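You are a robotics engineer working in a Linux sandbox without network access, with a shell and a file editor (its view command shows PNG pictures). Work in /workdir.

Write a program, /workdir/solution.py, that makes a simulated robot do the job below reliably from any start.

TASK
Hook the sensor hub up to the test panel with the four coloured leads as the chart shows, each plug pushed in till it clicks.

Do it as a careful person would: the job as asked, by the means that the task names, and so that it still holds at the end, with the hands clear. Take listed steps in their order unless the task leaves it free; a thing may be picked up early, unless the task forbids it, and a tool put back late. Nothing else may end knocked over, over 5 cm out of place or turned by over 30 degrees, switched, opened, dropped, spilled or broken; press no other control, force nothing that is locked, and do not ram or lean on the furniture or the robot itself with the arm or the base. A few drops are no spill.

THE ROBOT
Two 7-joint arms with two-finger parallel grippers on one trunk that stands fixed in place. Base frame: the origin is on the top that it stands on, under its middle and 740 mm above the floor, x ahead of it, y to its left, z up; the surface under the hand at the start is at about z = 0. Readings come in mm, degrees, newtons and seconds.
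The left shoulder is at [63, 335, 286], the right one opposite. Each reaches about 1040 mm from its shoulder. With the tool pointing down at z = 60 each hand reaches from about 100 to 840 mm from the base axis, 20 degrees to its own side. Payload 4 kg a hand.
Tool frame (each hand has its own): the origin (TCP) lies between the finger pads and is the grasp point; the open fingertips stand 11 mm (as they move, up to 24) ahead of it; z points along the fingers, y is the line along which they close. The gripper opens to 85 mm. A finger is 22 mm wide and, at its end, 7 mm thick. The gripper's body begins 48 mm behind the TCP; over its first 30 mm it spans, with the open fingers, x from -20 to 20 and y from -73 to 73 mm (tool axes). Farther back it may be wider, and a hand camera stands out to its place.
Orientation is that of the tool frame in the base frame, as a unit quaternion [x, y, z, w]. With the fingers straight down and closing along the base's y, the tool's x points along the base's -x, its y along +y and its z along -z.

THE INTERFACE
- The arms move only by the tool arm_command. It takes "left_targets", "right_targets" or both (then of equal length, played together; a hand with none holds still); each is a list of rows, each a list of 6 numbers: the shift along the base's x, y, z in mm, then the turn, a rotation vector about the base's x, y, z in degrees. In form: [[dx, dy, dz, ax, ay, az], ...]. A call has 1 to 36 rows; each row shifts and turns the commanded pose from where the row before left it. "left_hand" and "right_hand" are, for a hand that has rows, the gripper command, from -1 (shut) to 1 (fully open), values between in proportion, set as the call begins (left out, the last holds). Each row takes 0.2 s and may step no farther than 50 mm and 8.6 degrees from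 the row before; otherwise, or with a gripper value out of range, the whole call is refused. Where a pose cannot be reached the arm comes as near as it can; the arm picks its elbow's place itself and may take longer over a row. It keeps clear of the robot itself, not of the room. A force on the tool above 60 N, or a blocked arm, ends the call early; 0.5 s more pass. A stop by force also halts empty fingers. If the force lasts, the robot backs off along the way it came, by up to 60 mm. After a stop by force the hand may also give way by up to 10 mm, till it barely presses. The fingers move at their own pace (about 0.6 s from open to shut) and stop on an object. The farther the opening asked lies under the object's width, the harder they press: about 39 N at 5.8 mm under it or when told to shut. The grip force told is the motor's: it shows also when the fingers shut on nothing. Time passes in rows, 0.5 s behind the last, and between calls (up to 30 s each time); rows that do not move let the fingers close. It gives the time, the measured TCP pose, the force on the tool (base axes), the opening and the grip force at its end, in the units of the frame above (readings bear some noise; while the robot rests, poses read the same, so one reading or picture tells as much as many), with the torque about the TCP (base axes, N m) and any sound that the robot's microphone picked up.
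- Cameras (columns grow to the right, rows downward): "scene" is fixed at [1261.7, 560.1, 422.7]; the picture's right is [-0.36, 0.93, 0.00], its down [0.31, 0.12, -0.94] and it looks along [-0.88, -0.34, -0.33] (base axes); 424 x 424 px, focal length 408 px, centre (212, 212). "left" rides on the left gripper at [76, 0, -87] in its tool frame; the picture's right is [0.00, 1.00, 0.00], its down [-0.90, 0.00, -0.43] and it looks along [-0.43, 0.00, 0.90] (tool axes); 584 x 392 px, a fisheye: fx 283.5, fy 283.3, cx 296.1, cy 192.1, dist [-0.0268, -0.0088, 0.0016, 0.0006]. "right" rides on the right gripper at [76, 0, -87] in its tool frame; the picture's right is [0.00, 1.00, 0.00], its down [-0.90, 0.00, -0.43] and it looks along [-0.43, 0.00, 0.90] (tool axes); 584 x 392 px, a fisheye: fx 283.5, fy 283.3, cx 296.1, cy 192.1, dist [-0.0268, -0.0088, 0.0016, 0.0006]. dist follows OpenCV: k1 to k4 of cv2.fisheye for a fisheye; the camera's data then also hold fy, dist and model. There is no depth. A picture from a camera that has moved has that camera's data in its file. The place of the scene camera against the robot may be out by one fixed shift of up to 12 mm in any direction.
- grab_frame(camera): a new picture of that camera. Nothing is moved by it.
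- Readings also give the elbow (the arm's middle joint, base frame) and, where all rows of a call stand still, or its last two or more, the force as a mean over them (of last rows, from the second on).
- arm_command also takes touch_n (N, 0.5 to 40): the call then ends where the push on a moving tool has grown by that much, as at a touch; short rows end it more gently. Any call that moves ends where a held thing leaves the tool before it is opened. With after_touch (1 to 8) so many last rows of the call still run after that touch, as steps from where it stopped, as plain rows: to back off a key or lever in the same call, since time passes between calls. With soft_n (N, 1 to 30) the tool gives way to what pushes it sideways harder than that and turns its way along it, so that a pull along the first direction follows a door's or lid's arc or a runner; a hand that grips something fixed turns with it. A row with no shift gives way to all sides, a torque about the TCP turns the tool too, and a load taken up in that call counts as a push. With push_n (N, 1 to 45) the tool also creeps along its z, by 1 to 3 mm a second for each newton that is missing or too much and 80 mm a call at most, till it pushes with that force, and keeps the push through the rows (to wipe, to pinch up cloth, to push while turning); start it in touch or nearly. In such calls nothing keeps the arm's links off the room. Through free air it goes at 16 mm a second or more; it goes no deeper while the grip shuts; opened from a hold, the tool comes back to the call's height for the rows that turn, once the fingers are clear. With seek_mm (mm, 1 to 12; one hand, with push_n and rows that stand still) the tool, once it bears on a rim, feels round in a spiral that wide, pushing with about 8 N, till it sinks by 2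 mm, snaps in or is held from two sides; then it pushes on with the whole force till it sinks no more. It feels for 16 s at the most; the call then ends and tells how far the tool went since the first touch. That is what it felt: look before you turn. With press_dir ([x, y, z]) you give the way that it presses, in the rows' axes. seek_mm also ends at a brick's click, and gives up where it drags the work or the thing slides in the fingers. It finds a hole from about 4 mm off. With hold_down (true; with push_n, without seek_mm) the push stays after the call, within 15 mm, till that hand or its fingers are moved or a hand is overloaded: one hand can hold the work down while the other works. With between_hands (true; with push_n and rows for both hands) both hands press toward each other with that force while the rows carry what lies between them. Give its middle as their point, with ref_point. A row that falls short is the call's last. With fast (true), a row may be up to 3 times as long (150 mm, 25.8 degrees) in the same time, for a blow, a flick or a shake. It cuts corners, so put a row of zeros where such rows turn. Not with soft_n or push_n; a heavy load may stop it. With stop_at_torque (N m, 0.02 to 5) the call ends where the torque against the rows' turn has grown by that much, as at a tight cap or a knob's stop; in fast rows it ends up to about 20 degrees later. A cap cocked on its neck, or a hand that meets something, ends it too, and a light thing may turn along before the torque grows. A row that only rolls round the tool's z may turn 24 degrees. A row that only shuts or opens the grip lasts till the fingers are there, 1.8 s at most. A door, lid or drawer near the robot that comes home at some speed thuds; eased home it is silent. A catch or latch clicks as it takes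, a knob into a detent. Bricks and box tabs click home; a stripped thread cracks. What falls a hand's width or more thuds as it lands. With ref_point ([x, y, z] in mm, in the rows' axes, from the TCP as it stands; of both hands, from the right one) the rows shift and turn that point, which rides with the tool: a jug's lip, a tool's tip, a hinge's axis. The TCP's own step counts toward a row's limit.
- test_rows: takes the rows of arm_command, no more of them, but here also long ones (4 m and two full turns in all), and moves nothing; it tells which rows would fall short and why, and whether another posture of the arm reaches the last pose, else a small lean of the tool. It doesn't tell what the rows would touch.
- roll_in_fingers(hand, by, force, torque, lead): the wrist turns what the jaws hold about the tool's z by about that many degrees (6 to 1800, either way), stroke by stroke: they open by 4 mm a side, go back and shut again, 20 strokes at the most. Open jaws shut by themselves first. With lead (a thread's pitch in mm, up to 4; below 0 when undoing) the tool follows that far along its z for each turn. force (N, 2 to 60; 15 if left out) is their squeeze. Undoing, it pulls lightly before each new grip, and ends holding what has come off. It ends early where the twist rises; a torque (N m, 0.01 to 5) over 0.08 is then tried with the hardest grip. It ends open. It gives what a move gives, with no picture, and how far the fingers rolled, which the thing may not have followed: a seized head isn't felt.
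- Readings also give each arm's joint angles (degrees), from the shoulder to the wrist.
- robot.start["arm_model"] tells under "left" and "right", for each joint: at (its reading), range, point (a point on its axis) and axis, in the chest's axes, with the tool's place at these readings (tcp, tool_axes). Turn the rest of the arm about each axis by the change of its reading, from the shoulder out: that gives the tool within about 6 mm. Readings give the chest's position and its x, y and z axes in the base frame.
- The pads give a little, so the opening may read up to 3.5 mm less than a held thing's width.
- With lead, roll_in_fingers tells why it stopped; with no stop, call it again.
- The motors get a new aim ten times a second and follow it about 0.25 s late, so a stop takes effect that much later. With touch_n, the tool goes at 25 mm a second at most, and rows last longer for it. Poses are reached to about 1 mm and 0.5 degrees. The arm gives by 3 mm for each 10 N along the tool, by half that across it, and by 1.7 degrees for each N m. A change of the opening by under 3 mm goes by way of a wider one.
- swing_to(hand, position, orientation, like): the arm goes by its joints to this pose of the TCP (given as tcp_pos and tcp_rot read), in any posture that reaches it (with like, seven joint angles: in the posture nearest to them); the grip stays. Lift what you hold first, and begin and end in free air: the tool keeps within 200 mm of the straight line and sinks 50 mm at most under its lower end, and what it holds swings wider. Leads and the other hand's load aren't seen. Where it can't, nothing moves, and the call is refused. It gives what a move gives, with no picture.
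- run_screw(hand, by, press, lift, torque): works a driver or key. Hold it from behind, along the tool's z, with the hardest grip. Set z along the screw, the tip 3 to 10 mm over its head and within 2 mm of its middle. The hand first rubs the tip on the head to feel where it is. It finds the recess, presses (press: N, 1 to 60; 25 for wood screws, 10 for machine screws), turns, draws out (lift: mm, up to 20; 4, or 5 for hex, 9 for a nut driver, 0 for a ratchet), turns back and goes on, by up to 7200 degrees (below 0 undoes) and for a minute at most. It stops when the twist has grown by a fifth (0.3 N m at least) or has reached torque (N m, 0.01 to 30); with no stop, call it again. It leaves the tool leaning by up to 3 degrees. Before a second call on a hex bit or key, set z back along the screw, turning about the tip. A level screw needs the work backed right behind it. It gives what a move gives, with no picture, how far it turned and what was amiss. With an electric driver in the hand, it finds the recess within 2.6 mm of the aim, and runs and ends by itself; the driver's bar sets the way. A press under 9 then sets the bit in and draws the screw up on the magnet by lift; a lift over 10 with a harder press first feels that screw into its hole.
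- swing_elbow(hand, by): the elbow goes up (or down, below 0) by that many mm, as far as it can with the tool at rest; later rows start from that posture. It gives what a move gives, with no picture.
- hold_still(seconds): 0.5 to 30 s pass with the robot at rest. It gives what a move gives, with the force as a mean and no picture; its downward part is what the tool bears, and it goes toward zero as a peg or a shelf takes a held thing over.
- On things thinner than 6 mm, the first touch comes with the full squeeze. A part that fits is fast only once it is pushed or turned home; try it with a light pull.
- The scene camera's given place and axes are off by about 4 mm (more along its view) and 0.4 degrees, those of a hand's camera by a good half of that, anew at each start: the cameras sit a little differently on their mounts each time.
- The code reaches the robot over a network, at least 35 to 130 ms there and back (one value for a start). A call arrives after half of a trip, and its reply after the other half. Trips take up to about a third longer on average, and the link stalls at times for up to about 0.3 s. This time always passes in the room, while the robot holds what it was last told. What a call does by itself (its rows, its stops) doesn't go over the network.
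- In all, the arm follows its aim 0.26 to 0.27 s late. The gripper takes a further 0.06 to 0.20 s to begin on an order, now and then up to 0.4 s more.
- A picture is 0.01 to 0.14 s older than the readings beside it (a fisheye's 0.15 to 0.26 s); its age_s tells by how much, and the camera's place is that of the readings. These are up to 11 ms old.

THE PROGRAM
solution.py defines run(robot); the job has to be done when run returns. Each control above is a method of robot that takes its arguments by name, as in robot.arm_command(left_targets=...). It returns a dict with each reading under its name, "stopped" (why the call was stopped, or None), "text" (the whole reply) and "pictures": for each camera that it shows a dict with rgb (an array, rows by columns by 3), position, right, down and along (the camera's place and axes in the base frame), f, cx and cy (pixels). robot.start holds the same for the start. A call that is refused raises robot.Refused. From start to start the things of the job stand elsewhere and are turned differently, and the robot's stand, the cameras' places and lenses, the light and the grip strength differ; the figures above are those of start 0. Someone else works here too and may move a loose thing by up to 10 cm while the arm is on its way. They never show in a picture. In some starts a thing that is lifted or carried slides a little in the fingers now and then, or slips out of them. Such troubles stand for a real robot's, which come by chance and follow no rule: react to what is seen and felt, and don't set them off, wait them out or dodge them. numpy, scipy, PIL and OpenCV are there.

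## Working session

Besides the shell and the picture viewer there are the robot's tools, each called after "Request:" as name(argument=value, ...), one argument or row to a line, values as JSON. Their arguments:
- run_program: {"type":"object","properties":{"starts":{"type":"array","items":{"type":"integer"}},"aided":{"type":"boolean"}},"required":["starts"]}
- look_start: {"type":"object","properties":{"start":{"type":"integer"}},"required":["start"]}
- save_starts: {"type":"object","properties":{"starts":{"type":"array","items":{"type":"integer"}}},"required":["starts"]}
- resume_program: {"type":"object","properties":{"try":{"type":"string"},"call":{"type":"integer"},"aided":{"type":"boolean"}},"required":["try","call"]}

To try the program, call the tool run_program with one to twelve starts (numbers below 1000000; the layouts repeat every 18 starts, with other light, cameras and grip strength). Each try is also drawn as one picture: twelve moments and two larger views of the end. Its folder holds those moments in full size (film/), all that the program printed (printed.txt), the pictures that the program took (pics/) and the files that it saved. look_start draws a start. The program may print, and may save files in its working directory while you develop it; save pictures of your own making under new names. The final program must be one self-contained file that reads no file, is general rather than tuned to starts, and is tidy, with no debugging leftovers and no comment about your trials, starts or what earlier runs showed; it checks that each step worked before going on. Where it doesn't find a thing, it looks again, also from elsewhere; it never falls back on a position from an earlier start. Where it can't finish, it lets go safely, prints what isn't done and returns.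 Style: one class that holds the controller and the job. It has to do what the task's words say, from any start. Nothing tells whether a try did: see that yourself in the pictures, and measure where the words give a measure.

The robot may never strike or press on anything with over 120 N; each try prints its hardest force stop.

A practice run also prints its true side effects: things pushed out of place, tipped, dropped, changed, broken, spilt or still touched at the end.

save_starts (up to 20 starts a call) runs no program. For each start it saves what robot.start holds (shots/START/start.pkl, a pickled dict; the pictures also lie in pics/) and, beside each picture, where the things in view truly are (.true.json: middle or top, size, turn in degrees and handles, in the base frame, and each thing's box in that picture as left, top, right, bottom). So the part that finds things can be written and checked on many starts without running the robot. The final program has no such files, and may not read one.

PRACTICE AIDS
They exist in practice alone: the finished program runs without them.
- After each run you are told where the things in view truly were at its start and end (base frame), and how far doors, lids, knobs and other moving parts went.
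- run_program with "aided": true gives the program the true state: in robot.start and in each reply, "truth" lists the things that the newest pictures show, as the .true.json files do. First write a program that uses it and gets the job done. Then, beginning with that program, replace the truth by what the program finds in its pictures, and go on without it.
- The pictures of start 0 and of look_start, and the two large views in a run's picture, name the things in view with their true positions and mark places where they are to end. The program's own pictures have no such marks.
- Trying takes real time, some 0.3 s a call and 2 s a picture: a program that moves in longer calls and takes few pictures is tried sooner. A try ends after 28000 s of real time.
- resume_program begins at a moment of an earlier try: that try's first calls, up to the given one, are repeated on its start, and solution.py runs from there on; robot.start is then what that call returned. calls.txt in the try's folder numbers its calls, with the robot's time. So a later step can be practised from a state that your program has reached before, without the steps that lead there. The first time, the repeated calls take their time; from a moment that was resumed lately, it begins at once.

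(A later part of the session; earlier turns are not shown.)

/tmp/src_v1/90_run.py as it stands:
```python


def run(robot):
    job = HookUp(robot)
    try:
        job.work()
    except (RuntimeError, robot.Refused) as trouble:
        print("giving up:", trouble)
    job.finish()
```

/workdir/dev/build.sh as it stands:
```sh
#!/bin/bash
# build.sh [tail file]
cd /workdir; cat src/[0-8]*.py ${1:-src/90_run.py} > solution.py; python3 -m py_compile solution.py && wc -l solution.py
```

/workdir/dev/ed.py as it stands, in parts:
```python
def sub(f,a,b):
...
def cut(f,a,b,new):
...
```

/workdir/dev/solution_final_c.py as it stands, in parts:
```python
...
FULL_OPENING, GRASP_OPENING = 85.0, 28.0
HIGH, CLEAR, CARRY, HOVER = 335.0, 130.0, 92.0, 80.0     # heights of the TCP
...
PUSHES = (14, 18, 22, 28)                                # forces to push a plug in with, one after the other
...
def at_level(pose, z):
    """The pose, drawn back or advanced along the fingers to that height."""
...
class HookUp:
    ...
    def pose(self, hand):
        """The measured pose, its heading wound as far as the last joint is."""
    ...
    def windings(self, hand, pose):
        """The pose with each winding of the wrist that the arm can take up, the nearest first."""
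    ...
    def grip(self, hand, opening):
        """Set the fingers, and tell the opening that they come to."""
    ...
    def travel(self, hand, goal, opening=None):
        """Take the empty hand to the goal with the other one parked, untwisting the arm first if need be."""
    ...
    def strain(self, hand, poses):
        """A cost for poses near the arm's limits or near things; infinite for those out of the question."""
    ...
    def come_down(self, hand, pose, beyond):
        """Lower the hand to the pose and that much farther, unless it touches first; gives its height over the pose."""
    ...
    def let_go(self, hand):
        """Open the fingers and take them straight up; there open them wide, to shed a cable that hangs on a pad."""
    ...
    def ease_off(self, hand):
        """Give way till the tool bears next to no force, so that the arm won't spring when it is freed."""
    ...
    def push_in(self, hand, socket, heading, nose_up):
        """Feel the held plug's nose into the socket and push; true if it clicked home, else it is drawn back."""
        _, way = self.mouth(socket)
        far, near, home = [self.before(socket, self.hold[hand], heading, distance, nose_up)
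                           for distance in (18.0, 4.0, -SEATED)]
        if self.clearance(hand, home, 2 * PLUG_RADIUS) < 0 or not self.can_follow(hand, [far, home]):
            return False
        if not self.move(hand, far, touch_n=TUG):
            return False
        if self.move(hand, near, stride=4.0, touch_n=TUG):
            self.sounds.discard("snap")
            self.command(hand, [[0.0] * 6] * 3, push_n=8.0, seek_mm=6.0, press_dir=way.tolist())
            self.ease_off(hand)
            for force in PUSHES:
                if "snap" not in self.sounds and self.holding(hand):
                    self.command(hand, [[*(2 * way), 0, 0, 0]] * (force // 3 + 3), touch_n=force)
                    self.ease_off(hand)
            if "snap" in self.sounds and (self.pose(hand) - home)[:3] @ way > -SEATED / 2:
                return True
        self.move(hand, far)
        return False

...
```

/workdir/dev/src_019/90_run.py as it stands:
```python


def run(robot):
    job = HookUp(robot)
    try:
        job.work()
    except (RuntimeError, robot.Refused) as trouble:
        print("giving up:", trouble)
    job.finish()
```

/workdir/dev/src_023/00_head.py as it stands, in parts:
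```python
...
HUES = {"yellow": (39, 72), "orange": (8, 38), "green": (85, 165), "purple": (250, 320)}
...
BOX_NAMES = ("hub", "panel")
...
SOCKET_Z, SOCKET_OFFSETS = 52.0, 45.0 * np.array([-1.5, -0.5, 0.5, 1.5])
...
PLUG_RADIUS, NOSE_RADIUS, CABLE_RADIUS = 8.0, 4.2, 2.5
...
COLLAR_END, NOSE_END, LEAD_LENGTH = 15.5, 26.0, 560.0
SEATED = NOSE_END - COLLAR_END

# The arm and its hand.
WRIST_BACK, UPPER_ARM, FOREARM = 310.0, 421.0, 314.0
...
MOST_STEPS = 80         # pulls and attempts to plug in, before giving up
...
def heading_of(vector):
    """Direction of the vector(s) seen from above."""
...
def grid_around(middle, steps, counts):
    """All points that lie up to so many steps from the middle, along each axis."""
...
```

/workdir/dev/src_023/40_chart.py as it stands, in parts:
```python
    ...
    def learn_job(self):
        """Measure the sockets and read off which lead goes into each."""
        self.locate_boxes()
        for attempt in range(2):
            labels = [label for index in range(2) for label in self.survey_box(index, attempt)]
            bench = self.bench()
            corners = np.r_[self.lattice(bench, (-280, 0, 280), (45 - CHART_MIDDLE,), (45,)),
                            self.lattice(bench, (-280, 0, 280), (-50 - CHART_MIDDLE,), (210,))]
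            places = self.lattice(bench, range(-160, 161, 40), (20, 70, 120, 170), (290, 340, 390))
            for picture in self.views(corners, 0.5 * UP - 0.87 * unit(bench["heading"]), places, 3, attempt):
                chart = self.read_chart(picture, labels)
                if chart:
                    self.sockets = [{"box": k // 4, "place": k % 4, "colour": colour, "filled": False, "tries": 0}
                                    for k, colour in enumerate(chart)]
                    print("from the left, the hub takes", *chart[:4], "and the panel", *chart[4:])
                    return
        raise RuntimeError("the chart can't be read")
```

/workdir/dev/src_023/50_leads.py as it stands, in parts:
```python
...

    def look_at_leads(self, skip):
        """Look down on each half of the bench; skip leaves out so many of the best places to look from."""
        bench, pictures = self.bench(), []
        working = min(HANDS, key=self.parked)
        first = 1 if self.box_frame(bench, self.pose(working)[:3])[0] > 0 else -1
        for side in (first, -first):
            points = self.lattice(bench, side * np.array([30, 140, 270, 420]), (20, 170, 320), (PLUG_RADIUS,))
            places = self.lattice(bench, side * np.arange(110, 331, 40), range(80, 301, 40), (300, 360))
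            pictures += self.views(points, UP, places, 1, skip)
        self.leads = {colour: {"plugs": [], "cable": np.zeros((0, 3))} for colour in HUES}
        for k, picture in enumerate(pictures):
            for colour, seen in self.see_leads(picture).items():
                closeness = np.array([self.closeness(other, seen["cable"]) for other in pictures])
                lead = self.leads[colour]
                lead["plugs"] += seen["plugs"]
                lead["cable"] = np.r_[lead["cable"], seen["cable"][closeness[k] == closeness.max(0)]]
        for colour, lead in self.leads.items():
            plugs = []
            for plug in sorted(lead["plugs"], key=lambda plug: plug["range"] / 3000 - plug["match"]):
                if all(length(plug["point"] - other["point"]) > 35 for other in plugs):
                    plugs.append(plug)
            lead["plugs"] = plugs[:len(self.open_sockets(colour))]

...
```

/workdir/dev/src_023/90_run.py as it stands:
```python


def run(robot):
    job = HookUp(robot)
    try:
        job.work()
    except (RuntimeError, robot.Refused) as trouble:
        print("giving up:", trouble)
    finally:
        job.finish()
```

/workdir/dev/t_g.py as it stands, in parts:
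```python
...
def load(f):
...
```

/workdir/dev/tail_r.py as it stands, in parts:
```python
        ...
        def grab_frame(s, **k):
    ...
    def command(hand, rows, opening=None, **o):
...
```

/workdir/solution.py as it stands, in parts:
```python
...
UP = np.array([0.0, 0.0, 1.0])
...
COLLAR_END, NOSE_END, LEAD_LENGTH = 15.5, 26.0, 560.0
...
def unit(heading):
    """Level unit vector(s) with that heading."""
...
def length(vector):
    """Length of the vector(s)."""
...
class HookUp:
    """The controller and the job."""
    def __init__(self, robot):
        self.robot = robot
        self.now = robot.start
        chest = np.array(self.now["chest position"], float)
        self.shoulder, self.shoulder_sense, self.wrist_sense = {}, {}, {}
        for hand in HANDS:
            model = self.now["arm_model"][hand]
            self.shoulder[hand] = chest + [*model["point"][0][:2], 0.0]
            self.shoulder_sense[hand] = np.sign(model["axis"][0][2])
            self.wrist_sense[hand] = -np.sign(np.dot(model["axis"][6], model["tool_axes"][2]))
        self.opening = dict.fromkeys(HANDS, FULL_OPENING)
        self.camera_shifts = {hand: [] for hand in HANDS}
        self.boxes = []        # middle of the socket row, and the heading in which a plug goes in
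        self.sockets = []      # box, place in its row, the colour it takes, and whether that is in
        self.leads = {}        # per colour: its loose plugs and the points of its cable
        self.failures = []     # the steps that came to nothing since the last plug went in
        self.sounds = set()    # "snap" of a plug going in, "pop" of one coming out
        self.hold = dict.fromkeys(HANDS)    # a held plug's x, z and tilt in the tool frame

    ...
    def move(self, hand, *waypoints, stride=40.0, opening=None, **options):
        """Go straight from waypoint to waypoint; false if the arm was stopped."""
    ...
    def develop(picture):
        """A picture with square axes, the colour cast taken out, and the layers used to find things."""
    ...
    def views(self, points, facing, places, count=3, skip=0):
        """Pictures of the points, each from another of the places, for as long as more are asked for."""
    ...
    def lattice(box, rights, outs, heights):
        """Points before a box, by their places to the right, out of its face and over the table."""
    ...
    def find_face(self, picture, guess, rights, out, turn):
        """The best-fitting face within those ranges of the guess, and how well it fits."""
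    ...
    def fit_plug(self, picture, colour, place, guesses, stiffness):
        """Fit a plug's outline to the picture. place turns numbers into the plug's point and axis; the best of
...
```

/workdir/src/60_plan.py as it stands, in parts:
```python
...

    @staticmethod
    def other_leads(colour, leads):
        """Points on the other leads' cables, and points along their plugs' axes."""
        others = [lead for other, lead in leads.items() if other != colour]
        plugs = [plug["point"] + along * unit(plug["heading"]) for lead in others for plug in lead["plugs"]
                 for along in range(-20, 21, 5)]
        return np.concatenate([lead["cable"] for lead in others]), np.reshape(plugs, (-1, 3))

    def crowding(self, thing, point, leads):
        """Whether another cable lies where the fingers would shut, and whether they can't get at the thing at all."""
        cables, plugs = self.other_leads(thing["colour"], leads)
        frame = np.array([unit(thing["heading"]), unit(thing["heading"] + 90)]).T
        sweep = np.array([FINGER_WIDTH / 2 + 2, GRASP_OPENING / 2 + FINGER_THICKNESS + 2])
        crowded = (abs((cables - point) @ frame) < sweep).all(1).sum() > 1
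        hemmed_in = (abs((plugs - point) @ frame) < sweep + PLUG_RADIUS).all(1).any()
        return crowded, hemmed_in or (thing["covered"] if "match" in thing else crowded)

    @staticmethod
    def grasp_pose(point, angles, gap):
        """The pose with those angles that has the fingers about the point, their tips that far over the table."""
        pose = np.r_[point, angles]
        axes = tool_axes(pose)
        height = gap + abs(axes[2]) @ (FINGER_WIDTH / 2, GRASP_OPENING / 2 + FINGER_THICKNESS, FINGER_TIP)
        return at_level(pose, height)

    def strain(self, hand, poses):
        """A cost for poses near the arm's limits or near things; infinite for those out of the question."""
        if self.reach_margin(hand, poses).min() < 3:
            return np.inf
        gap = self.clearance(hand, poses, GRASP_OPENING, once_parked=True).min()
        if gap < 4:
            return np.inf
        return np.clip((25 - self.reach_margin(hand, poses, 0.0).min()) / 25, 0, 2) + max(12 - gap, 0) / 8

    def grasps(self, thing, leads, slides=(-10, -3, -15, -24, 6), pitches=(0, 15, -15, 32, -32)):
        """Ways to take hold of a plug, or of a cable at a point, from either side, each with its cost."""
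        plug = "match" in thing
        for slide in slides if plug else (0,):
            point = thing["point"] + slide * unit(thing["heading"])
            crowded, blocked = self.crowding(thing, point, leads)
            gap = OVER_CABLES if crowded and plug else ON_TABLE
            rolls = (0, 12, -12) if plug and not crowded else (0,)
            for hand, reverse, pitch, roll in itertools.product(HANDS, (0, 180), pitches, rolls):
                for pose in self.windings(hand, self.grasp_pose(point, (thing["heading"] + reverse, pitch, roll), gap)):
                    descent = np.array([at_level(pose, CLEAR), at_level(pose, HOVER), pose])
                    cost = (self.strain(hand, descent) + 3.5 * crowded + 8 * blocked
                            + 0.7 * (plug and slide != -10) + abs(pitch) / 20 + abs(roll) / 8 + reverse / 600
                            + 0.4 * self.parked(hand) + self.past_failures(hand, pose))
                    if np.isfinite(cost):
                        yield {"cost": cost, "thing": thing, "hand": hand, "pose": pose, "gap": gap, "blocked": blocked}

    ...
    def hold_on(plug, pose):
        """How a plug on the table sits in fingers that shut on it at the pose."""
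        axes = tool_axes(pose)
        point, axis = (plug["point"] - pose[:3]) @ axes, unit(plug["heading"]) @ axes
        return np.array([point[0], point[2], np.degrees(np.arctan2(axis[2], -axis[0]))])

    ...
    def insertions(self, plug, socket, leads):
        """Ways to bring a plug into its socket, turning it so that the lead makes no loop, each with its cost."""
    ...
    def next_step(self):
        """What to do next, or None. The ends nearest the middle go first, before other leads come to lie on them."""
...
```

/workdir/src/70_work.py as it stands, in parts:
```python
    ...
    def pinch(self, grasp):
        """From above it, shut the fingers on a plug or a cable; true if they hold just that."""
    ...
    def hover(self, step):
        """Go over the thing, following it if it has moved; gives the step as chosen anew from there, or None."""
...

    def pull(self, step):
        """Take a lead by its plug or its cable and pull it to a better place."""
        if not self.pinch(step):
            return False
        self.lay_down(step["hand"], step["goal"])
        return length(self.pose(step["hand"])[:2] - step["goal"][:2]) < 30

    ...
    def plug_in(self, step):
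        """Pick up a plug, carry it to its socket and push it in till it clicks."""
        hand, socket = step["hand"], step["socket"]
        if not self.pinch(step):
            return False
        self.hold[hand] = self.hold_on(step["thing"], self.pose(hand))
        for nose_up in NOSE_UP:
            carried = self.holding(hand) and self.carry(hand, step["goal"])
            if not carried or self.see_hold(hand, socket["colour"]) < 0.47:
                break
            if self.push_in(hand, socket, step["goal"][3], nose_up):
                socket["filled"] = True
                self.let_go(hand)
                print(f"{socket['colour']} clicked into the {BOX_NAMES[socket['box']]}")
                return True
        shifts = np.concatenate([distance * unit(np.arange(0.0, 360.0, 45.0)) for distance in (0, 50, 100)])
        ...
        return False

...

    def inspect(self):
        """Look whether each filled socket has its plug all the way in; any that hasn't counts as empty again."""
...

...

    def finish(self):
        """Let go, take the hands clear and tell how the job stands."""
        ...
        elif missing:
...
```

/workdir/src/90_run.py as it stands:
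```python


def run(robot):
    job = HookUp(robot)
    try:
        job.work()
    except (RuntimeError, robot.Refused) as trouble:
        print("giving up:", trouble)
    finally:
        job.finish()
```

View /workdir/v/z.png

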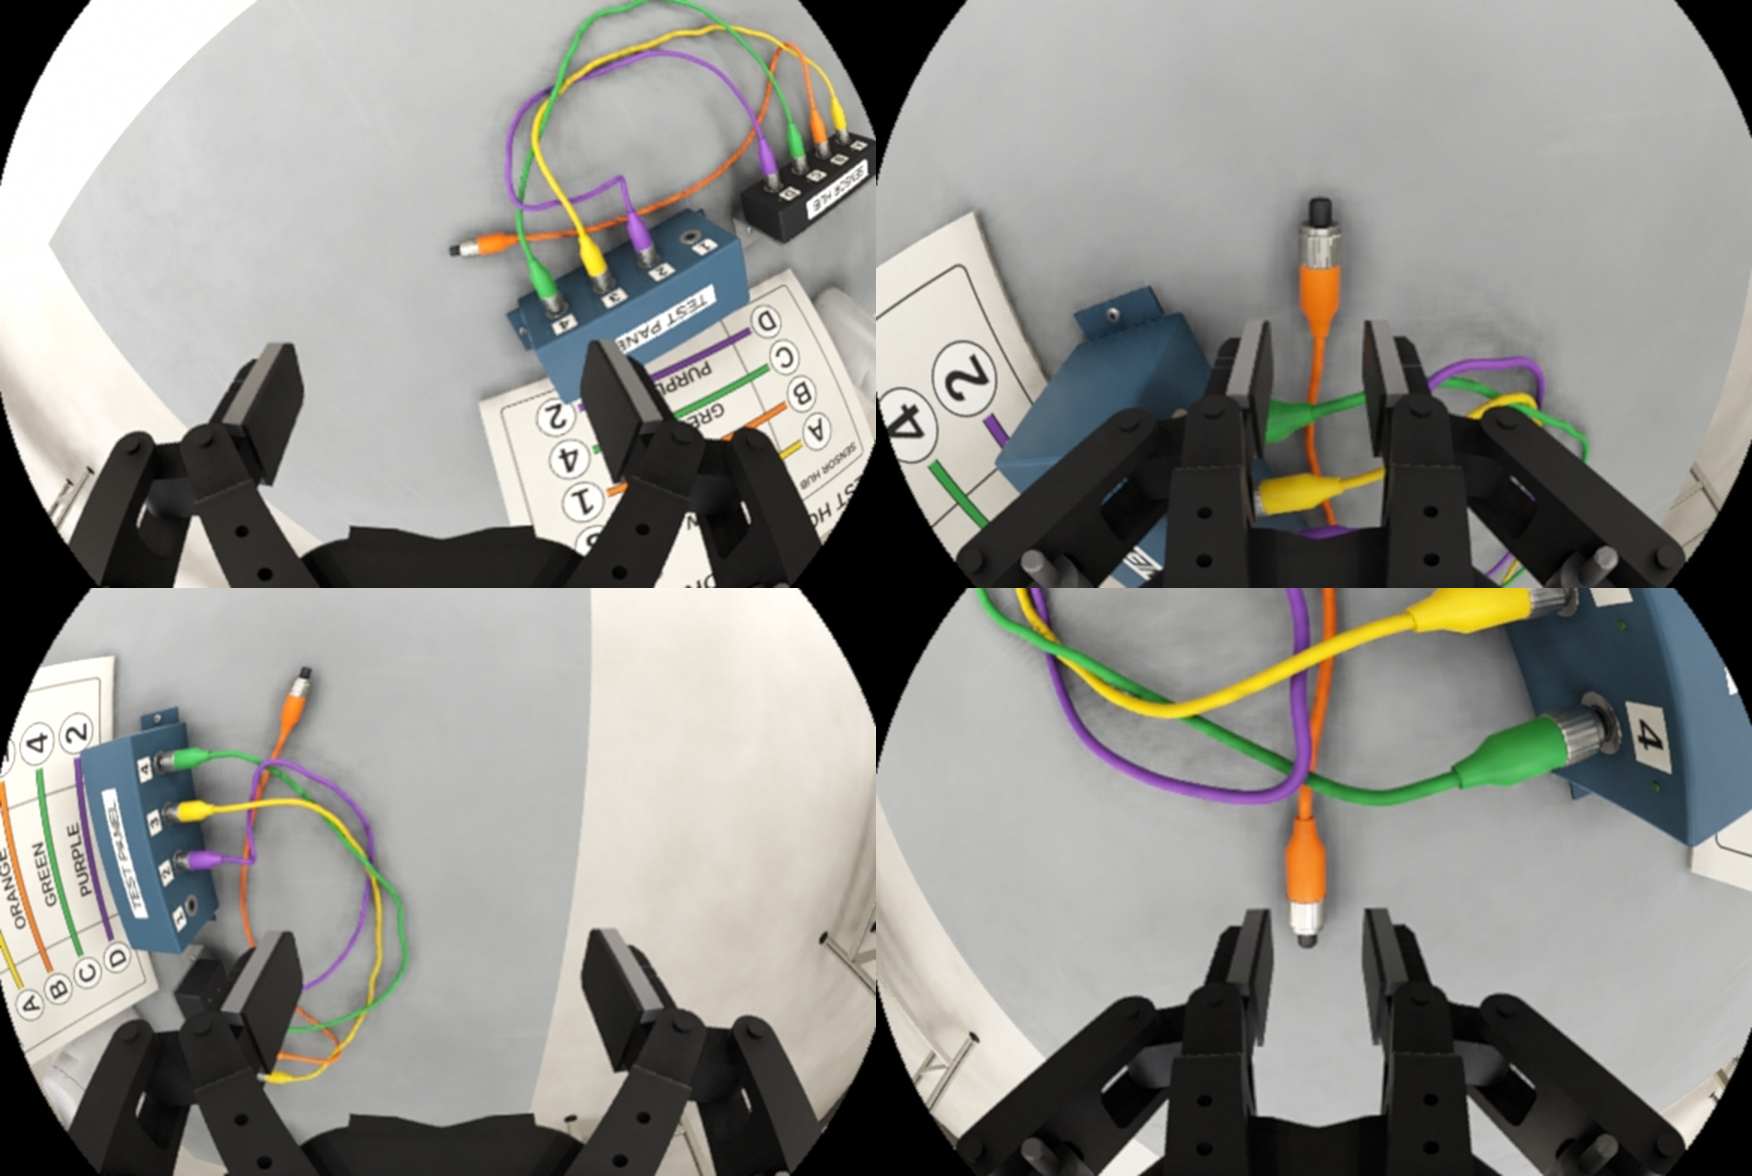

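```bash
cd /workdir; cat > dev/tail_p.py <<'EOF'



def run(robot):
    print(robot.start["text"][:1500])
    r = robot.grab_frame(camera="scene"); r = robot.grab_frame(camera="left")
    t = r["truth"]; t = t["things"] if isinstance(t, dict) else t
    print([(x["name"][-11:], x["centre"]) for x in t if "plug" in x["name"]])
EOF
dev/build.sh dev/tail_p.py; grep -rhi "heard" runs/02[3-7]*/log.txt | grep -o "heard:[^}]*" | sort | uniq -c
```

```text
1360 solution.py
      1 heard:pop
    241 heard:snap
```

Request:
resume_program(
  try="035_start270008",
  call=365,
  aided=true,
)

```text
start 270008: the program ran to its end; ended at 699 s after 2 calls; force stops 0; side effects: hookup orange lead panel is still touched; picture: runs/036_start270008/film.png
truly, at the start (base frame, mm): green lead middle [538.0, 39.0, 3.0]; green plug middle [367.0, -176.0, 8.0], turned 145.0 degrees; green plug middle [711.0, 251.0, 8.0], turned 146.0 degrees; yellow lead middle [561.0, 126.0, 3.0]; yellow plug middle [359.0, -68.0, 8.0], turned 138.0 degrees; yellow plug middle [762.0, 321.0, 8.0], turned 144.0 degrees; purple lead middle [519.0, 256.0, 3.0]; purple plug middle [343.0, 46.0, 8.0], turned -149.0 degrees; purple plug middle [696.0, 465.0, 8.0], turned 165.0 degrees; orange lead middle [364.0, 210.0, 3.0]; orange plug middle [153.0, 25.0, 8.0], turned 136.0 degrees; orange plug middle [573.0, 396.0, 8.0], turned 142.0 degrees; hook-up chart middle [307.0, 497.0, 133.0], turned 38.0 degrees
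truly, at the end (base frame, mm): green lead middle [498.0, 185.0, 27.0]; green plug middle [315.0, 178.0, 52.0], turned 43.0 degrees; green plug middle [526.0, 385.0, 56.0], turned 135.0 degrees; yellow lead middle [461.0, 166.0, 23.0]; yellow plug middle [249.0, 113.0, 52.0], turned 160.0 degrees; yellow plug middle [491.0, 355.0, 53.0], turned 176.0 degrees; purple lead middle [509.0, 232.0, 32.0]; purple plug middle [347.0, 210.0, 51.0], turned 131.0 degrees; purple plug middle [459.0, 322.0, 53.0], turned 48.0 degrees; orange lead middle [398.0, 208.0, 26.0]; orange plug middle [282.0, 145.0, 52.0], turned 101.0 degrees; orange plug middle [589.0, 368.0, 60.0], turned -63.0 degrees; hook-up chart middle [307.0, 497.0, 133.0], turned 38.0 degrees
time: 699.1
left_tcp_pos: [582.7, 359.9, 80.1]
left_tcp_rot: [0.967, 0.233, -0.022, -0.1]
left_contact_force: [-0.4, 0.1, -2.3]
left_wrist_torque: [0.01, -0.06, 0.02]
left_opening: 16.8
left_finger_force: 27.9
left_joint angles: [9.0, 46.3, 11.2, 82.2, 2.8, 57.4, -29.5]
left_elbow: [362.9, 288.5, 575.9]
right_tcp_pos: [196.8, -705.9, 360.4]
right_tcp_rot: [0.831, 0.556, 0.002, 0.0]
right_contact_force: [0.1, -1.2, -0.1]
right_wrist_torque: [0.0, 0.04, 0.02]
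right_opening: 85.0
right_finger_force: 0.1
right_joint angles: [-39.0, 13.4, 41.0, 84.1, -9.0, 85.9, 147.5]
right_elbow: [132.7, -397.6, 696.0]
left joints allow a turn about the tool's z of: [240.0, -190.0]
chest position: [0.1, -0.2, 285.8]
chest axes: [[1.0, 0.0, 0.0], [0.0, 1.0, 0.0], [0.0, 0.0, 1.0]]
stopped in row 4 (left hand): the force on the tool changed by as much as was asked; the commanded pose now lies on the row's line, as far along as the tool got
[('green plug', [315.0, 178.0, 52.0]), ('green plug', [526.0, 385.0, 56.0]), ('yellow plug', [249.0, 113.0, 52.0]), ('yellow plug', [491.0, 355.0, 53.0]), ('purple plug', [347.0, 210.0, 51.0]), ('purple plug', [459.0, 322.0, 53.0]), ('orange plug', [282.0, 145.0, 52.0]), ('orange plug', [589.0, 368.0, 60.0])]
```

```bash
cd /workdir; cp dev/solution_final_c.py solution.py; grep -h "  fit" runs/02[1-7]*/log.txt runs/034*/log.txt | python3 -c "
import sys,re,numpy as np
R=[]
for l in sys.stdin:
    m=re.search(r'\(\[(.*?), (.*?)\],(.*?)\)',l)
    if m: R.append([float(x) for x in m.groups()])
R=np.array(R); print(len(R)); ok=R[:,2]>0.7
print('gap',np.percentile(R[ok,0],[0,1,5,25,50,75,95,99,100]),'side',np.percentile(R[ok,1],[0,1,50,99,100]),'match',np.percentile(R[:,2],[0,1,5,50]))
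print(R[(~ok)|(R[:,0]>1.2)])
"; ls runs/*/log.pkl | wc -l; ls runs/*/log.pkl | cut -c6-8 | sort | uniq -c
```

```text
275
gap [-2.1 -2.  -1.7 -1.1 -0.6  0.   0.9  1.5  1.8] side [-5.  -3.9 -0.3  2.2  2.6] match [0.    0.    0.857 0.92 ]
[[0.   0.   0.  ]
 [0.   0.   0.  ]
 [0.   0.   0.  ]
 [1.5  0.2  0.89]
 [1.7  0.2  0.92]
 [1.5  0.8  0.92]
 [1.5  0.6  0.9 ]
 [0.   0.   0.  ]
 [0.   0.   0.  ]
 [0.   0.   0.  ]
 [1.8  0.4  0.92]]
89
      3 007
      6 008
      3 009
      4 011
      2 013
     11 017
      9 018
     12 019
      6 020
      1 022
     12 023
      1 025
     12 026
      6 027
      1 034
```

```bash
cd /workdir; cat > dev/t_gap.py <<'EOF'
import sys, glob, json, pickle; sys.path.insert(0,'/workdir'); sys.path.insert(0,'/workdir/dev')
from solution import *
from t_g import load
from multiprocessing import Pool
def measure(p, boxes, sockets):
    h = HookUp.__new__(HookUp); h.boxes = list(boxes); out = []
    index = min(range(2), key=lambda i: length(boxes[i]['middle'] - p['position']))
    fit, found = h.find_face(p, boxes[index], (-30, 30), 3, 0)
    for s in sockets:
        if s['box'] != index or not s['filled']: continue
        row = [index, s['place'], fit]
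        for box in (boxes[index], found):
            h.boxes[index] = box
            mouth, way = h.mouth(s)
            def place(o):
                axis = unit(box['heading'] + o[2])
                return mouth - (COLLAR_END + o[0]) * axis + o[1] * np.cross(way, UP), axis
            g, m = h.fit_plug(p, s['colour'], place, np.array([(0.0, 0, 0), (4, 0, 0), (8, 0, 0)]), 0.01)
            row += [*g, m]
        out.append(row)
    return out
def one(f):
    R = []
    for e in pickle.load(open(f, 'rb')):
        if e['tag'] == 'inspect':
            p = dict(e['picture']); p['cx'] += .5; p['cy'] += .5
            R += [(f[14:29], r) for r in measure(HookUp.develop(p), e['boxes'], e['sockets'])]
    return R
if __name__ == '__main__':
    np.set_printoptions(suppress=True, precision=2, linewidth=200)
    A = sum(Pool(4).map(one, sorted(glob.glob('/workdir/runs/02[0367]*/log.pkl') + glob.glob('/workdir/runs/019*/log.pkl'))), [])
    R = np.array([r for _, r in A]); ok = R[:, 10] > 0.7; print(len(R), ok.sum())
    for name, c in (('face', 2), ('gap0', 3), ('gap', 7), ('side', 8), ('yaw', 9), ('match', 10)):
        for b in (0, 1): print(name, b, np.percentile(R[ok & (R[:, 0] == b), c], [0, 1, 5, 50, 95, 99, 100]))
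    for n, r in A:
        if r[10] < 0.8 or r[7] > 1.0: print(n, np.array(r))
    boxes = [{'middle': np.array([287, 175, 52.]), 'heading': 135.}, {'middle': np.array([463, 351, 52.]), 'heading': 135.}]
    S = [{"box": k // 4, "place": k % 4, "colour": c, "filled": True} for k, c in enumerate("yellow orange green purple orange purple yellow green".split())]
    for n in (448, 453): print(np.array(measure(HookUp.develop(load(f'/workdir/runs/035_start270008/pics/{n}_left.png')), boxes, S)))
EOF
time python3 dev/t_gap.py
```

```text
399 396
face 0 [0.53 0.53 0.62 0.73 0.8  0.82 0.82]
face 1 [0.54 0.54 0.6  0.71 0.76 0.79 0.79]
gap0 0 [-2.27 -2.07 -1.79 -0.62  0.88  1.53  1.83]
gap0 1 [-2.38 -1.97 -1.64 -0.62  0.87  1.32  1.69]
gap 0 [-1.8  -1.3  -0.94 -0.21  0.73  1.57  1.81]
gap 1 [-1.1  -0.95 -0.76  0.    1.06  1.34  1.53]
side 0 [-2.24 -2.   -1.41  0.31  1.97  2.15  2.3 ]
side 1 [-2.19 -1.8  -1.67  0.22  1.57  1.81  2.05]
yaw 0 [-3.36 -2.52 -1.89  0.07  1.96  2.64  3.15]
yaw 1 [-3.94 -3.49 -2.81 -0.65  1.75  2.2   2.94]
match 0 [0.81 0.83 0.91 0.93 0.95 0.95 0.95]
match 1 [0.78 0.82 0.89 0.93 0.95 0.95 0.95]
019_start41007/ [ 0.    2.    0.63  0.58  1.16 -0.48  0.93  1.11  0.85 -0.26  0.93]
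020_start4/log. [ 0.    1.    0.69  0.73 -1.44  0.24  0.93  1.1  -0.88  0.11  0.93]
020_start8/log. [ 1.    0.    0.68 -0.23 -0.89  0.63  0.94  1.08 -0.96  0.79  0.94]
023_start90001/ [ 1.    0.    0.71 -0.21 -1.87  1.61  0.94  1.17 -1.5   2.02  0.94]
023_start90003/ [ 1.    0.    0.7  -1.13  0.23 -2.09  0.78  0.27  0.4  -1.66  0.78]
023_start90009/ [ 1.    1.    0.71  0.21 -0.08  0.54  0.93  1.04 -0.57  0.66  0.93]
023_start90009/ [ 1.    2.    0.71  0.53  0.2  -0.64  0.93  1.27 -0.28 -0.52  0.93]
023_start90009/ [ 1.    3.    0.71  0.66  1.77 -1.26  0.92  1.31  1.3  -1.15  0.92]
023_start90027/ [ 1.    1.    0.77  0.44 -0.72  1.44  0.92  1.06 -0.63  1.86  0.92]
023_start90034/ [ 1.    0.    0.67 -0.7  -1.76  0.74  0.94  1.53 -1.67  1.18  0.94]
026_start41007/ [ 1.    0.    0.65 -1.03 -0.59 -3.09  0.78 -0.43 -1.03 -2.81  0.78]
026_start5/log. [ 0.    3.    0.71  0.86  1.21  0.09  0.94  1.64  1.84 -0.17  0.94]
026_start90009/ [ 1.    3.    0.7   1.14  1.44 -0.95  0.92  1.23  1.24 -0.68  0.92]
026_start90015/ [ 0.    0.    0.75 -0.18 -1.99  0.66  0.94  1.16 -1.3   1.38  0.94]
026_start90015/ [ 1.    0.    0.71 -0.34 -0.62 -0.31  0.93  1.34 -0.7   0.79  0.93]
026_start90016/ [ 1.    0.    0.69  0.   -1.69 -0.31  0.95  1.39 -1.46  0.    0.95]
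026_start90033/ [ 0.    0.    0.74  0.77 -1.45  1.83  0.93  1.3  -1.03  2.27  0.93]
026_start90033/ [ 1.    0.    0.72  0.61 -1.49  1.96  0.94  1.02 -1.24  2.28  0.94]
026_start90034/ [ 1.    1.    0.69  0.3  -0.51 -0.08  0.93  1.08 -0.44  0.14  0.93]
026_start90034/ [ 1.    3.    0.69  0.66  1.15 -2.14  0.92  1.1   1.24 -1.93  0.92]
027_start13/log [ 0.    0.    0.78  1.56 -1.43  3.06  0.94  1.56 -1.19  2.63  0.94]
027_start13/log [1.   0.   0.76 0.   0.   0.   0.   0.   0.   0.   0.  ]
027_start13/log [1.   0.   0.76 0.   0.   0.   0.   0.   0.   0.   0.  ]
027_start13/log [1.   0.   0.72 0.   0.   0.   0.   0.   0.   0.   0.  ]
027_start13/log [ 0.    0.    0.76  1.83 -1.08  2.18  0.94  1.81 -0.95  1.8   0.94]
027_start13/log [ 0.    1.    0.76  0.98 -0.22  0.05  0.94  1.27 -0.09 -0.33  0.94]
[[ 0.    0.    0.78  4.23 -1.    1.52  0.94 -0.87 -0.7   0.92  0.94]
 [ 0.    1.    0.78  3.92  0.12 -0.62  0.93 -0.7   0.24 -1.22  0.93]
 [ 0.    2.    0.78  3.76  0.58  0.05  0.94 -0.38  0.75 -0.55  0.94]
 [ 0.    3.    0.78  3.57  1.63 -0.24  0.93 -0.09  1.79 -0.85  0.93]]
[[ 1.    0.    0.75  4.    0.37 -0.17  0.84 -0.6  -0.91 -0.63  0.84]
 [ 1.    1.    0.75  3.87  1.13 -1.6   0.94 -0.37 -0.22 -2.1   0.94]
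 [ 1.    2.    0.75  3.18  2.12 -3.05  0.94 -0.69  0.65 -3.51  0.94]
 [ 1.    3.    0.75  7.81  2.84 -2.58  0.93  4.3   1.42 -3.04  0.93]]
real	2m16.644s
user	4m24.334s
sys	0m4.072s
```

```bash
cd /workdir; cat > dev/tail_p.py <<'EOF'



def run(robot):
    np.set_printoptions(suppress=True)
    job = HookUp(robot); hand = "left"
    job.boxes = [{'middle': np.array([287, 175, 52.]), 'heading': 135.}, {'middle': np.array([463, 351, 52.]), 'heading': 135.}]
    job.sockets = [{"box": k // 4, "place": k % 4, "colour": c, "filled": k != 7, "tries": 0} for k, c in enumerate("yellow orange green purple orange purple yellow green".split())]
    def truth():
        t = robot.grab_frame(camera="left")["truth"]; t = t["things"] if isinstance(t, dict) else t
        return max([np.array(x["centre"]) for x in t if "green plug" in x["name"]] + [np.zeros(3)], key=lambda c: c[1])
    way = unit(135.0); home = np.array([523.5, 387, 51.3])
    def show(tag, look=True):
        print(tag, "tcp", round((job.pose(hand)[:3] - home) @ way, 1), "force", round(np.array(job.now[hand + "_contact_force"]) @ way, 1), job.now[hand + "_opening"], job.now.get("heard"), end=" ")
        c = truth() if look else home
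        print(*(("plug", round((c - home) @ way, 1), c[2]) if look else ()))
    c = truth(); print(c)
    best = min(((job.strain(hand, np.array([at_level(p, CLEAR), p])), p) for r in (0, 180) for p in job.windings(hand, np.r_[c[:2] - 2 * way[:2], 66.0, 135 + r, 0, 0])), key=lambda e: e[0])
    print(best); pose = best[1]
    print(job.travel(hand, at_level(pose, CLEAR), GRASP_OPENING), job.come_down(hand, pose, 0.0), job.grip(hand, 0.0)); show("gripped")
    job.ease_off(hand); show("eased")
    for k in range(10):
        job.command(hand, [[*(1.0 * way), 0, 0, 0]] + [[0.0] * 6] * 2); show("in", k % 2)
        if np.array(job.now[hand + "_contact_force"]) @ way < -22: break
    job.ease_off(hand); show("eased")
    for k in range(11):
        job.command(hand, [[*(-1.0 * way), 0, 0, 0]] + [[0.0] * 6] * 2); show("out", k % 2)
    for k in range(14):
        job.command(hand, [[*(1.0 * way), 0, 0, 0]] + [[0.0] * 6] * 2); show("in", False)
        if np.array(job.now[hand + "_contact_force"]) @ way < -22: break
    job.ease_off(hand); job.let_go(hand); show("end")
EOF
dev/build.sh dev/tail_p.py
```

```text
1383 solution.py
```

Request:
resume_program(
  try="035_start270008",
  call=408,
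  aided=true,
)

```text
start 270008: the program ran to its end; ended at 837 s after 63 calls; force stops 0; side effects: none; picture: runs/037_start270008/film.png
truly, at the start (base frame, mm): green lead middle [538.0, 39.0, 3.0]; green plug middle [367.0, -176.0, 8.0], turned 145.0 degrees; green plug middle [711.0, 251.0, 8.0], turned 146.0 degrees; yellow lead middle [561.0, 126.0, 3.0]; yellow plug middle [359.0, -68.0, 8.0], turned 138.0 degrees; yellow plug middle [762.0, 321.0, 8.0], turned 144.0 degrees; purple lead middle [519.0, 256.0, 3.0]; purple plug middle [343.0, 46.0, 8.0], turned -149.0 degrees; purple plug middle [696.0, 465.0, 8.0], turned 165.0 degrees; orange lead middle [364.0, 210.0, 3.0]; orange plug middle [153.0, 25.0, 8.0], turned 136.0 degrees; orange plug middle [573.0, 396.0, 8.0], turned 142.0 degrees; hook-up chart middle [307.0, 497.0, 133.0], turned 38.0 degrees
truly, at the end (base frame, mm): green lead middle [473.0, 183.0, 28.0]; green plug middle [314.0, 178.0, 52.0], turned 43.0 degrees; green plug middle [527.0, 384.0, 53.0], turned 70.0 degrees; yellow lead middle [442.0, 142.0, 25.0]; yellow plug middle [249.0, 113.0, 52.0], turned 161.0 degrees; yellow plug middle [491.0, 354.0, 52.0], turned 160.0 degrees; purple lead middle [484.0, 197.0, 32.0]; purple plug middle [347.0, 210.0, 51.0], turned 133.0 degrees; purple plug middle [458.0, 322.0, 52.0], turned 42.0 degrees; orange lead middle [395.0, 187.0, 19.0]; orange plug middle [282.0, 145.0, 52.0], turned 94.0 degrees; orange plug middle [427.0, 289.0, 52.0], turned 46.0 degrees; hook-up chart middle [307.0, 497.0, 133.0], turned 38.0 degrees
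[526. 382.  53.]
(np.float64(0.6044405178133787), array([527.41421356, 380.58578644,  66.        , 135.        ,
         0.        ,   0.        ]))
True 1.2000000000000028 16.3
gripped tcp -9.8 force -0.1 16.3 None plug -5.3 53.0
eased tcp -9.8 force -0.1 16.3 None plug -5.3 53.0
in tcp -9.8 force -0.9 16.3 None 
in tcp -9.7 force -3.3 16.3 None plug -5.3 53.0
in tcp -9.8 force -3.7 16.3 None 
in tcp -9.5 force -7.4 16.3 None plug -5.3 53.0
in tcp -9.1 force -7.5 16.3 None 
in tcp -8.8 force -8.9 16.3 None plug -4.6 53.0
in tcp -8.8 force -9.5 16.3 None 
in tcp -8.2 force -11.2 16.3 None plug -3.9 53.0
in tcp -7.8 force -13.0 16.3 None 
in tcp -7.8 force -12.8 16.3 None plug -3.9 53.0
eased tcp -7.9 force -2.1 16.3 None plug -3.9 53.0
out tcp -8.0 force -0.2 16.3 None 
out tcp -8.0 force 1.3 16.3 None plug -3.2 53.0
out tcp -8.0 force 3.3 16.3 None 
out tcp -8.1 force 4.3 16.3 None plug -3.2 53.0
out tcp -8.6 force 5.2 16.3 None 
out tcp -8.6 force 4.6 16.3 None plug -4.6 53.0
out tcp -10.9 force 3.5 16.3 None 
out tcp -14.7 force 0.8 16.3 pop plug -10.3 52.0
out tcp -16.1 force -0.1 16.3 None 
out tcp -17.5 force 0.3 16.3 None plug -13.1 52.0
out tcp -18.4 force 0.1 15.9 None 
in tcp -17.5 force -0.6 15.9 None 
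in tcp -15.0 force 0.8 15.9 None 
in tcp -15.0 force 0.2 15.9 None 
in tcp -13.6 force -1.3 15.9 None 
in tcp -13.3 force -1.6 15.9 None 
in tcp -12.3 force -1.8 15.9 None 
in tcp -12.2 force -1.5 15.9 None 
in tcp -11.8 force -3.0 15.9 None 
in tcp -10.3 force -4.2 15.9 None 
in tcp -10.2 force -5.2 15.9 None 
in tcp -9.7 force -6.1 15.9 None 
in tcp -9.2 force -8.0 15.9 None 
in tcp -9.2 force -7.4 15.9 None 
in tcp -9.1 force -8.4 15.9 None 
end tcp -8.3 force -0.1 85.3 None plug -4.6 53.0
```

```bash
cd /workdir; python3 - <<'EOF'
s=open('dev/tail_p.py').read()
i=s.index('    for k in range(10):')
s=s[:i]+'''    for force in PUSHES:
        if "snap" not in job.sounds:
            job.command(hand, [[*(2 * way), 0, 0, 0]] * (force // 3 + 3), touch_n=force); show(force)
            job.ease_off(hand); show("eased")
    job.let_go(hand); show("end")
'''
open('dev/tail_p.py','w').write(s)
EOF
dev/build.sh dev/tail_p.py
```

```text
1378 solution.py
```

Request:
resume_program(
  try="035_start270008",
  call=408,
  aided=true,
)

```text
start 270008: the program ran to its end; ended at 801 s after 25 calls; force stops 0; side effects: none; picture: runs/038_start270008/film.png
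truly, at the start (base frame, mm): green lead middle [538.0, 39.0, 3.0]; green plug middle [367.0, -176.0, 8.0], turned 145.0 degrees; green plug middle [711.0, 251.0, 8.0], turned 146.0 degrees; yellow lead middle [561.0, 126.0, 3.0]; yellow plug middle [359.0, -68.0, 8.0], turned 138.0 degrees; yellow plug middle [762.0, 321.0, 8.0], turned 144.0 degrees; purple lead middle [519.0, 256.0, 3.0]; purple plug middle [343.0, 46.0, 8.0], turned -149.0 degrees; purple plug middle [696.0, 465.0, 8.0], turned 165.0 degrees; orange lead middle [364.0, 210.0, 3.0]; orange plug middle [153.0, 25.0, 8.0], turned 136.0 degrees; orange plug middle [573.0, 396.0, 8.0], turned 142.0 degrees; hook-up chart middle [307.0, 497.0, 133.0], turned 38.0 degrees
truly, at the end (base frame, mm): green lead middle [472.0, 184.0, 28.0]; green plug middle [314.0, 178.0, 52.0], turned 43.0 degrees; green plug middle [523.0, 387.0, 53.0], turned 89.0 degrees; yellow lead middle [442.0, 142.0, 25.0]; yellow plug middle [249.0, 113.0, 52.0], turned 161.0 degrees; yellow plug middle [491.0, 354.0, 52.0], turned 158.0 degrees; purple lead middle [483.0, 197.0, 32.0]; purple plug middle [347.0, 210.0, 51.0], turned 133.0 degrees; purple plug middle [458.0, 322.0, 52.0], turned 42.0 degrees; orange lead middle [395.0, 187.0, 19.0]; orange plug middle [282.0, 145.0, 52.0], turned 95.0 degrees; orange plug middle [427.0, 289.0, 52.0], turned 46.0 degrees; hook-up chart middle [307.0, 497.0, 133.0], turned 38.0 degrees
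[526. 382.  53.]
(np.float64(0.6044405178133787), array([527.41421356, 380.58578644,  66.        , 135.        ,
         0.        ,   0.        ]))
True 2.4000000000000057 16.5
gripped tcp -9.4 force 0.1 16.5 None plug -5.3 53.0
eased tcp -9.4 force 0.1 16.5 None plug -5.3 53.0
14 tcp -3.9 force 4.9 16.5 None plug 0.4 53.0
eased tcp -3.9 force 2.7 16.5 None plug -0.4 53.0
18 tcp -3.6 force -0.6 16.5 None plug 0.4 53.0
eased tcp -3.6 force -0.6 16.5 None plug 0.4 53.0
22 tcp -3.5 force -1.8 16.1 None plug 0.4 53.0
eased tcp -3.5 force -1.8 16.1 None plug 0.4 53.0
28 tcp 1.1 force -0.6 16.3 None plug 0.4 53.0
eased tcp 1.1 force -0.6 16.3 None plug 0.4 53.0
end tcp 5.7 force -0.4 85.1 None plug 0.4 53.0
```

```bash
cd /workdir/dev; python3 - <<'EOF'
from ed import *
sub('00_head.py','''SEATED = NOSE_END - COLLAR_END
''','''SEATED = NOSE_END - COLLAR_END
PLAY = 2.0              # how far a latched plug may seem to stand off its ring
''')
sub('00_head.py','''        self.sockets = []      # box, place in its row, the colour it takes, and whether that is in
        self.leads = {}        # per colour: its loose plugs and the points of its cable
''','''        self.sockets = []      # box, place in its row, colour, whether that plug is home, and the gap it leaves
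        self.leads = {}        # per colour: its loose plugs and the points of its cable
''')
sub('40_chart.py','''                    self.sockets = [{"box": k // 4, "place": k % 4, "colour": colour, "filled": False, "tries": 0}
                                    for k, colour in enumerate(chart)]
''','''                    self.sockets = [{"box": k // 4, "place": k % 4, "colour": colour, "filled": False, "gap": np.inf,
                                     "tries": 0} for k, colour in enumerate(chart)]
''')
sub('50_leads.py','''    def look_at_leads(self, skip):''','''    @staticmethod
    def no_leads():
        """The leads, with nothing seen of them."""
        return {colour: {"plugs": [], "cable": np.zeros((0, 3))} for colour in HUES}

    def look_at_leads(self, skip):''')
sub('50_leads.py','''        self.leads = {colour: {"plugs": [], "cable": np.zeros((0, 3))} for colour in HUES}
''','''        self.leads = self.no_leads()
''')
sub('60_plan.py','''        plug = "match" in thing
        for slide in''','''        plug, raised = "match" in thing, max(thing["point"][2] - PLUG_RADIUS, 0)
        for slide in''')
sub('60_plan.py','''                for pose in self.windings(hand, self.grasp_pose(point, (thing["heading"] + reverse, pitch, roll), gap)):
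''','''                angles = thing["heading"] + reverse, pitch, roll
                for pose in self.windings(hand, self.grasp_pose(point, angles, gap + raised)):
''')
sub('60_plan.py','''        """How a plug on the table sits in fingers that shut on it at the pose."""''','''        """How a level plug sits in fingers that shut on it at the pose."""''')
sub('70_work.py','''    def pull(self, step):''','''    def over_table(self, skip):
        """Look at the leads, choose a step and go over the thing that it takes; gives the step, or None."""
        self.look_at_leads(skip)
        step = self.next_step()
        if step:
            step["socket"]["tries"] += 1
        return step and self.hover(step)

    def over_socket(self, socket):
        """Go over a plug that sticks in its socket short of home; gives the step to plug it in anew, or None."""
        mouth, way = self.mouth(socket)
        plug = {"colour": socket["colour"], "point": mouth - (COLLAR_END + socket["gap"]) * way,
                "heading": heading_of(way), "match": 1.0, "covered": False}
        for step in sorted(self.insertions(plug, socket, self.no_leads()), key=lambda option: option["cost"])[:6]:
            if self.travel(step["hand"], at_level(step["pose"], CLEAR), GRASP_OPENING):
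                return step
        return None

    def pull(self, step):''')
sub('70_work.py','''        """Pick up a plug, carry it to its socket and push it in till it clicks."""
        hand, socket = step["hand"], step["socket"]
        if not self.pinch(step):
            return False
        self.hold[hand] = self.hold_on(step["thing"], self.pose(hand))
''','''        """Pick up a plug, or draw it out if it sticks in its socket; bring it there and push it in till it clicks."""
        hand, socket = step["hand"], step["socket"]
        if not self.pinch(step):
            return False
        self.hold[hand] = self.hold_on(step["thing"], self.pose(hand))
        if self.stuck(socket):
            socket["gap"] = np.inf
            self.move(hand, self.pose(hand) - np.r_[NOSE_END * self.mouth(socket)[1], 0, 0, 0], stride=4.0)
''')
sub('70_work.py','''                socket["filled"] = True
''','''                socket.update(filled=True, gap=0.0)
''')
cut('70_work.py','''    def inspect(self):''','''    def finish(self):''','''    @staticmethod
    def stuck(socket):
        """Whether a socket has its plug in it, but short of home."""
        return not socket["filled"] and np.isfinite(socket["gap"])

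    def gap_shown(self, picture, socket):
        """How far off the ring the picture shows a plug of the socket's colour; infinite if it shows none there."""
        mouth, way = self.mouth(socket)

        def place(numbers):
            gap, aside, turn = numbers
            axis = unit(heading_of(way) + turn)
            return mouth - (COLLAR_END + gap) * axis + aside * np.cross(way, UP), axis

        guesses = grid_around(np.array([4.0, 0.0, 0.0]), (4, 0, 10), (1, 0, 1))
        (gap, _, _), match = self.fit_plug(picture, socket["colour"], place, guesses, 0.01)
        return gap if match > 0.7 else np.inf

    def inspect(self):
        """Look whether the plugs that went in are still home: a lead lifted from under one can lever it out."""
        self.sounds.discard("pop")
        for index, box in enumerate(self.boxes):
            doubtful = [socket for socket in self.sockets if socket["box"] == index and np.isfinite(socket["gap"])]
            places = self.lattice(box, range(-100, 101, 25), (80, 110, 140), (200, 230, 260))
            row = self.lattice(box, (-85, 0, 85), (5, 60), (SOCKET_Z,))
            for count, picture in enumerate(self.views(row, UP, places, 3 if doubtful else 0)):
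                fit, face = self.find_face(picture, box, (-30, 30), 3, 0)
                if fit > 0.45:
                    picture["position"] += box["middle"] - face["middle"]
                for socket in doubtful:
                    gap = min(self.gap_shown(picture, socket), socket["gap"] if count else np.inf)
                    socket.update(filled=gap < PLAY, gap=gap)
                doubtful = [socket for socket in doubtful if not socket["filled"]]
                if not doubtful:
                    break
            for socket in doubtful:
                if not socket["filled"]:
                    print(f"{socket['colour']} has come loose from the {BOX_NAMES[index]}")

    def work(self):
        """Plug in one end after the other, pulling a lead to a better place where its plug is hard to get at."""
        self.learn_job()
        fruitless = 0
        for _ in range(MOST_STEPS):
            stuck = next(filter(self.stuck, self.sockets), None)
            step, fruitless = self.over_socket(stuck) if stuck else self.over_table(fruitless % 4), fruitless + 1
            if step and not (self.pull if "place" in step else self.plug_in)(step):
                self.failures.append(step)
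            elif step and step["socket"]["filled"]:
                self.failures, fruitless = [], 0
            if stuck or "pop" in self.sounds or all(socket["filled"] for socket in self.sockets):
                self.inspect()
            if all(socket["filled"] for socket in self.sockets):
                return

''')
EOF
cd /workdir; dev/build.sh; awk 'length>120' solution.py; grep -n '"gap"' solution.py
```

```text
1363 solution.py
1003:                        yield {"cost": cost, "thing": thing, "hand": hand, "pose": pose, "gap": gap, "blocked": blocked}
1137:        hand, gap = grasp["hand"], grasp["gap"]Traceback (most recent call last):
  File "<stdin>", line 6, in <module>
  File "/workdir/dev/ed.py", line 2, in sub
    s=open('/workdir/src/'+f).read(); assert s.count(a)==1,(f,a,s.count(a)); open('/workdir/src/'+f,'w').write(s.replace(a,b))
                                             ^^^^^^^^^^^^^
AssertionError: ('00_head.py', '        self.sockets = []      # box, place in its row, the colour it takes, and whether that is in\n        self.leads = {}        # per colour: its loose plugs and the points of its cable\n', 0)
```

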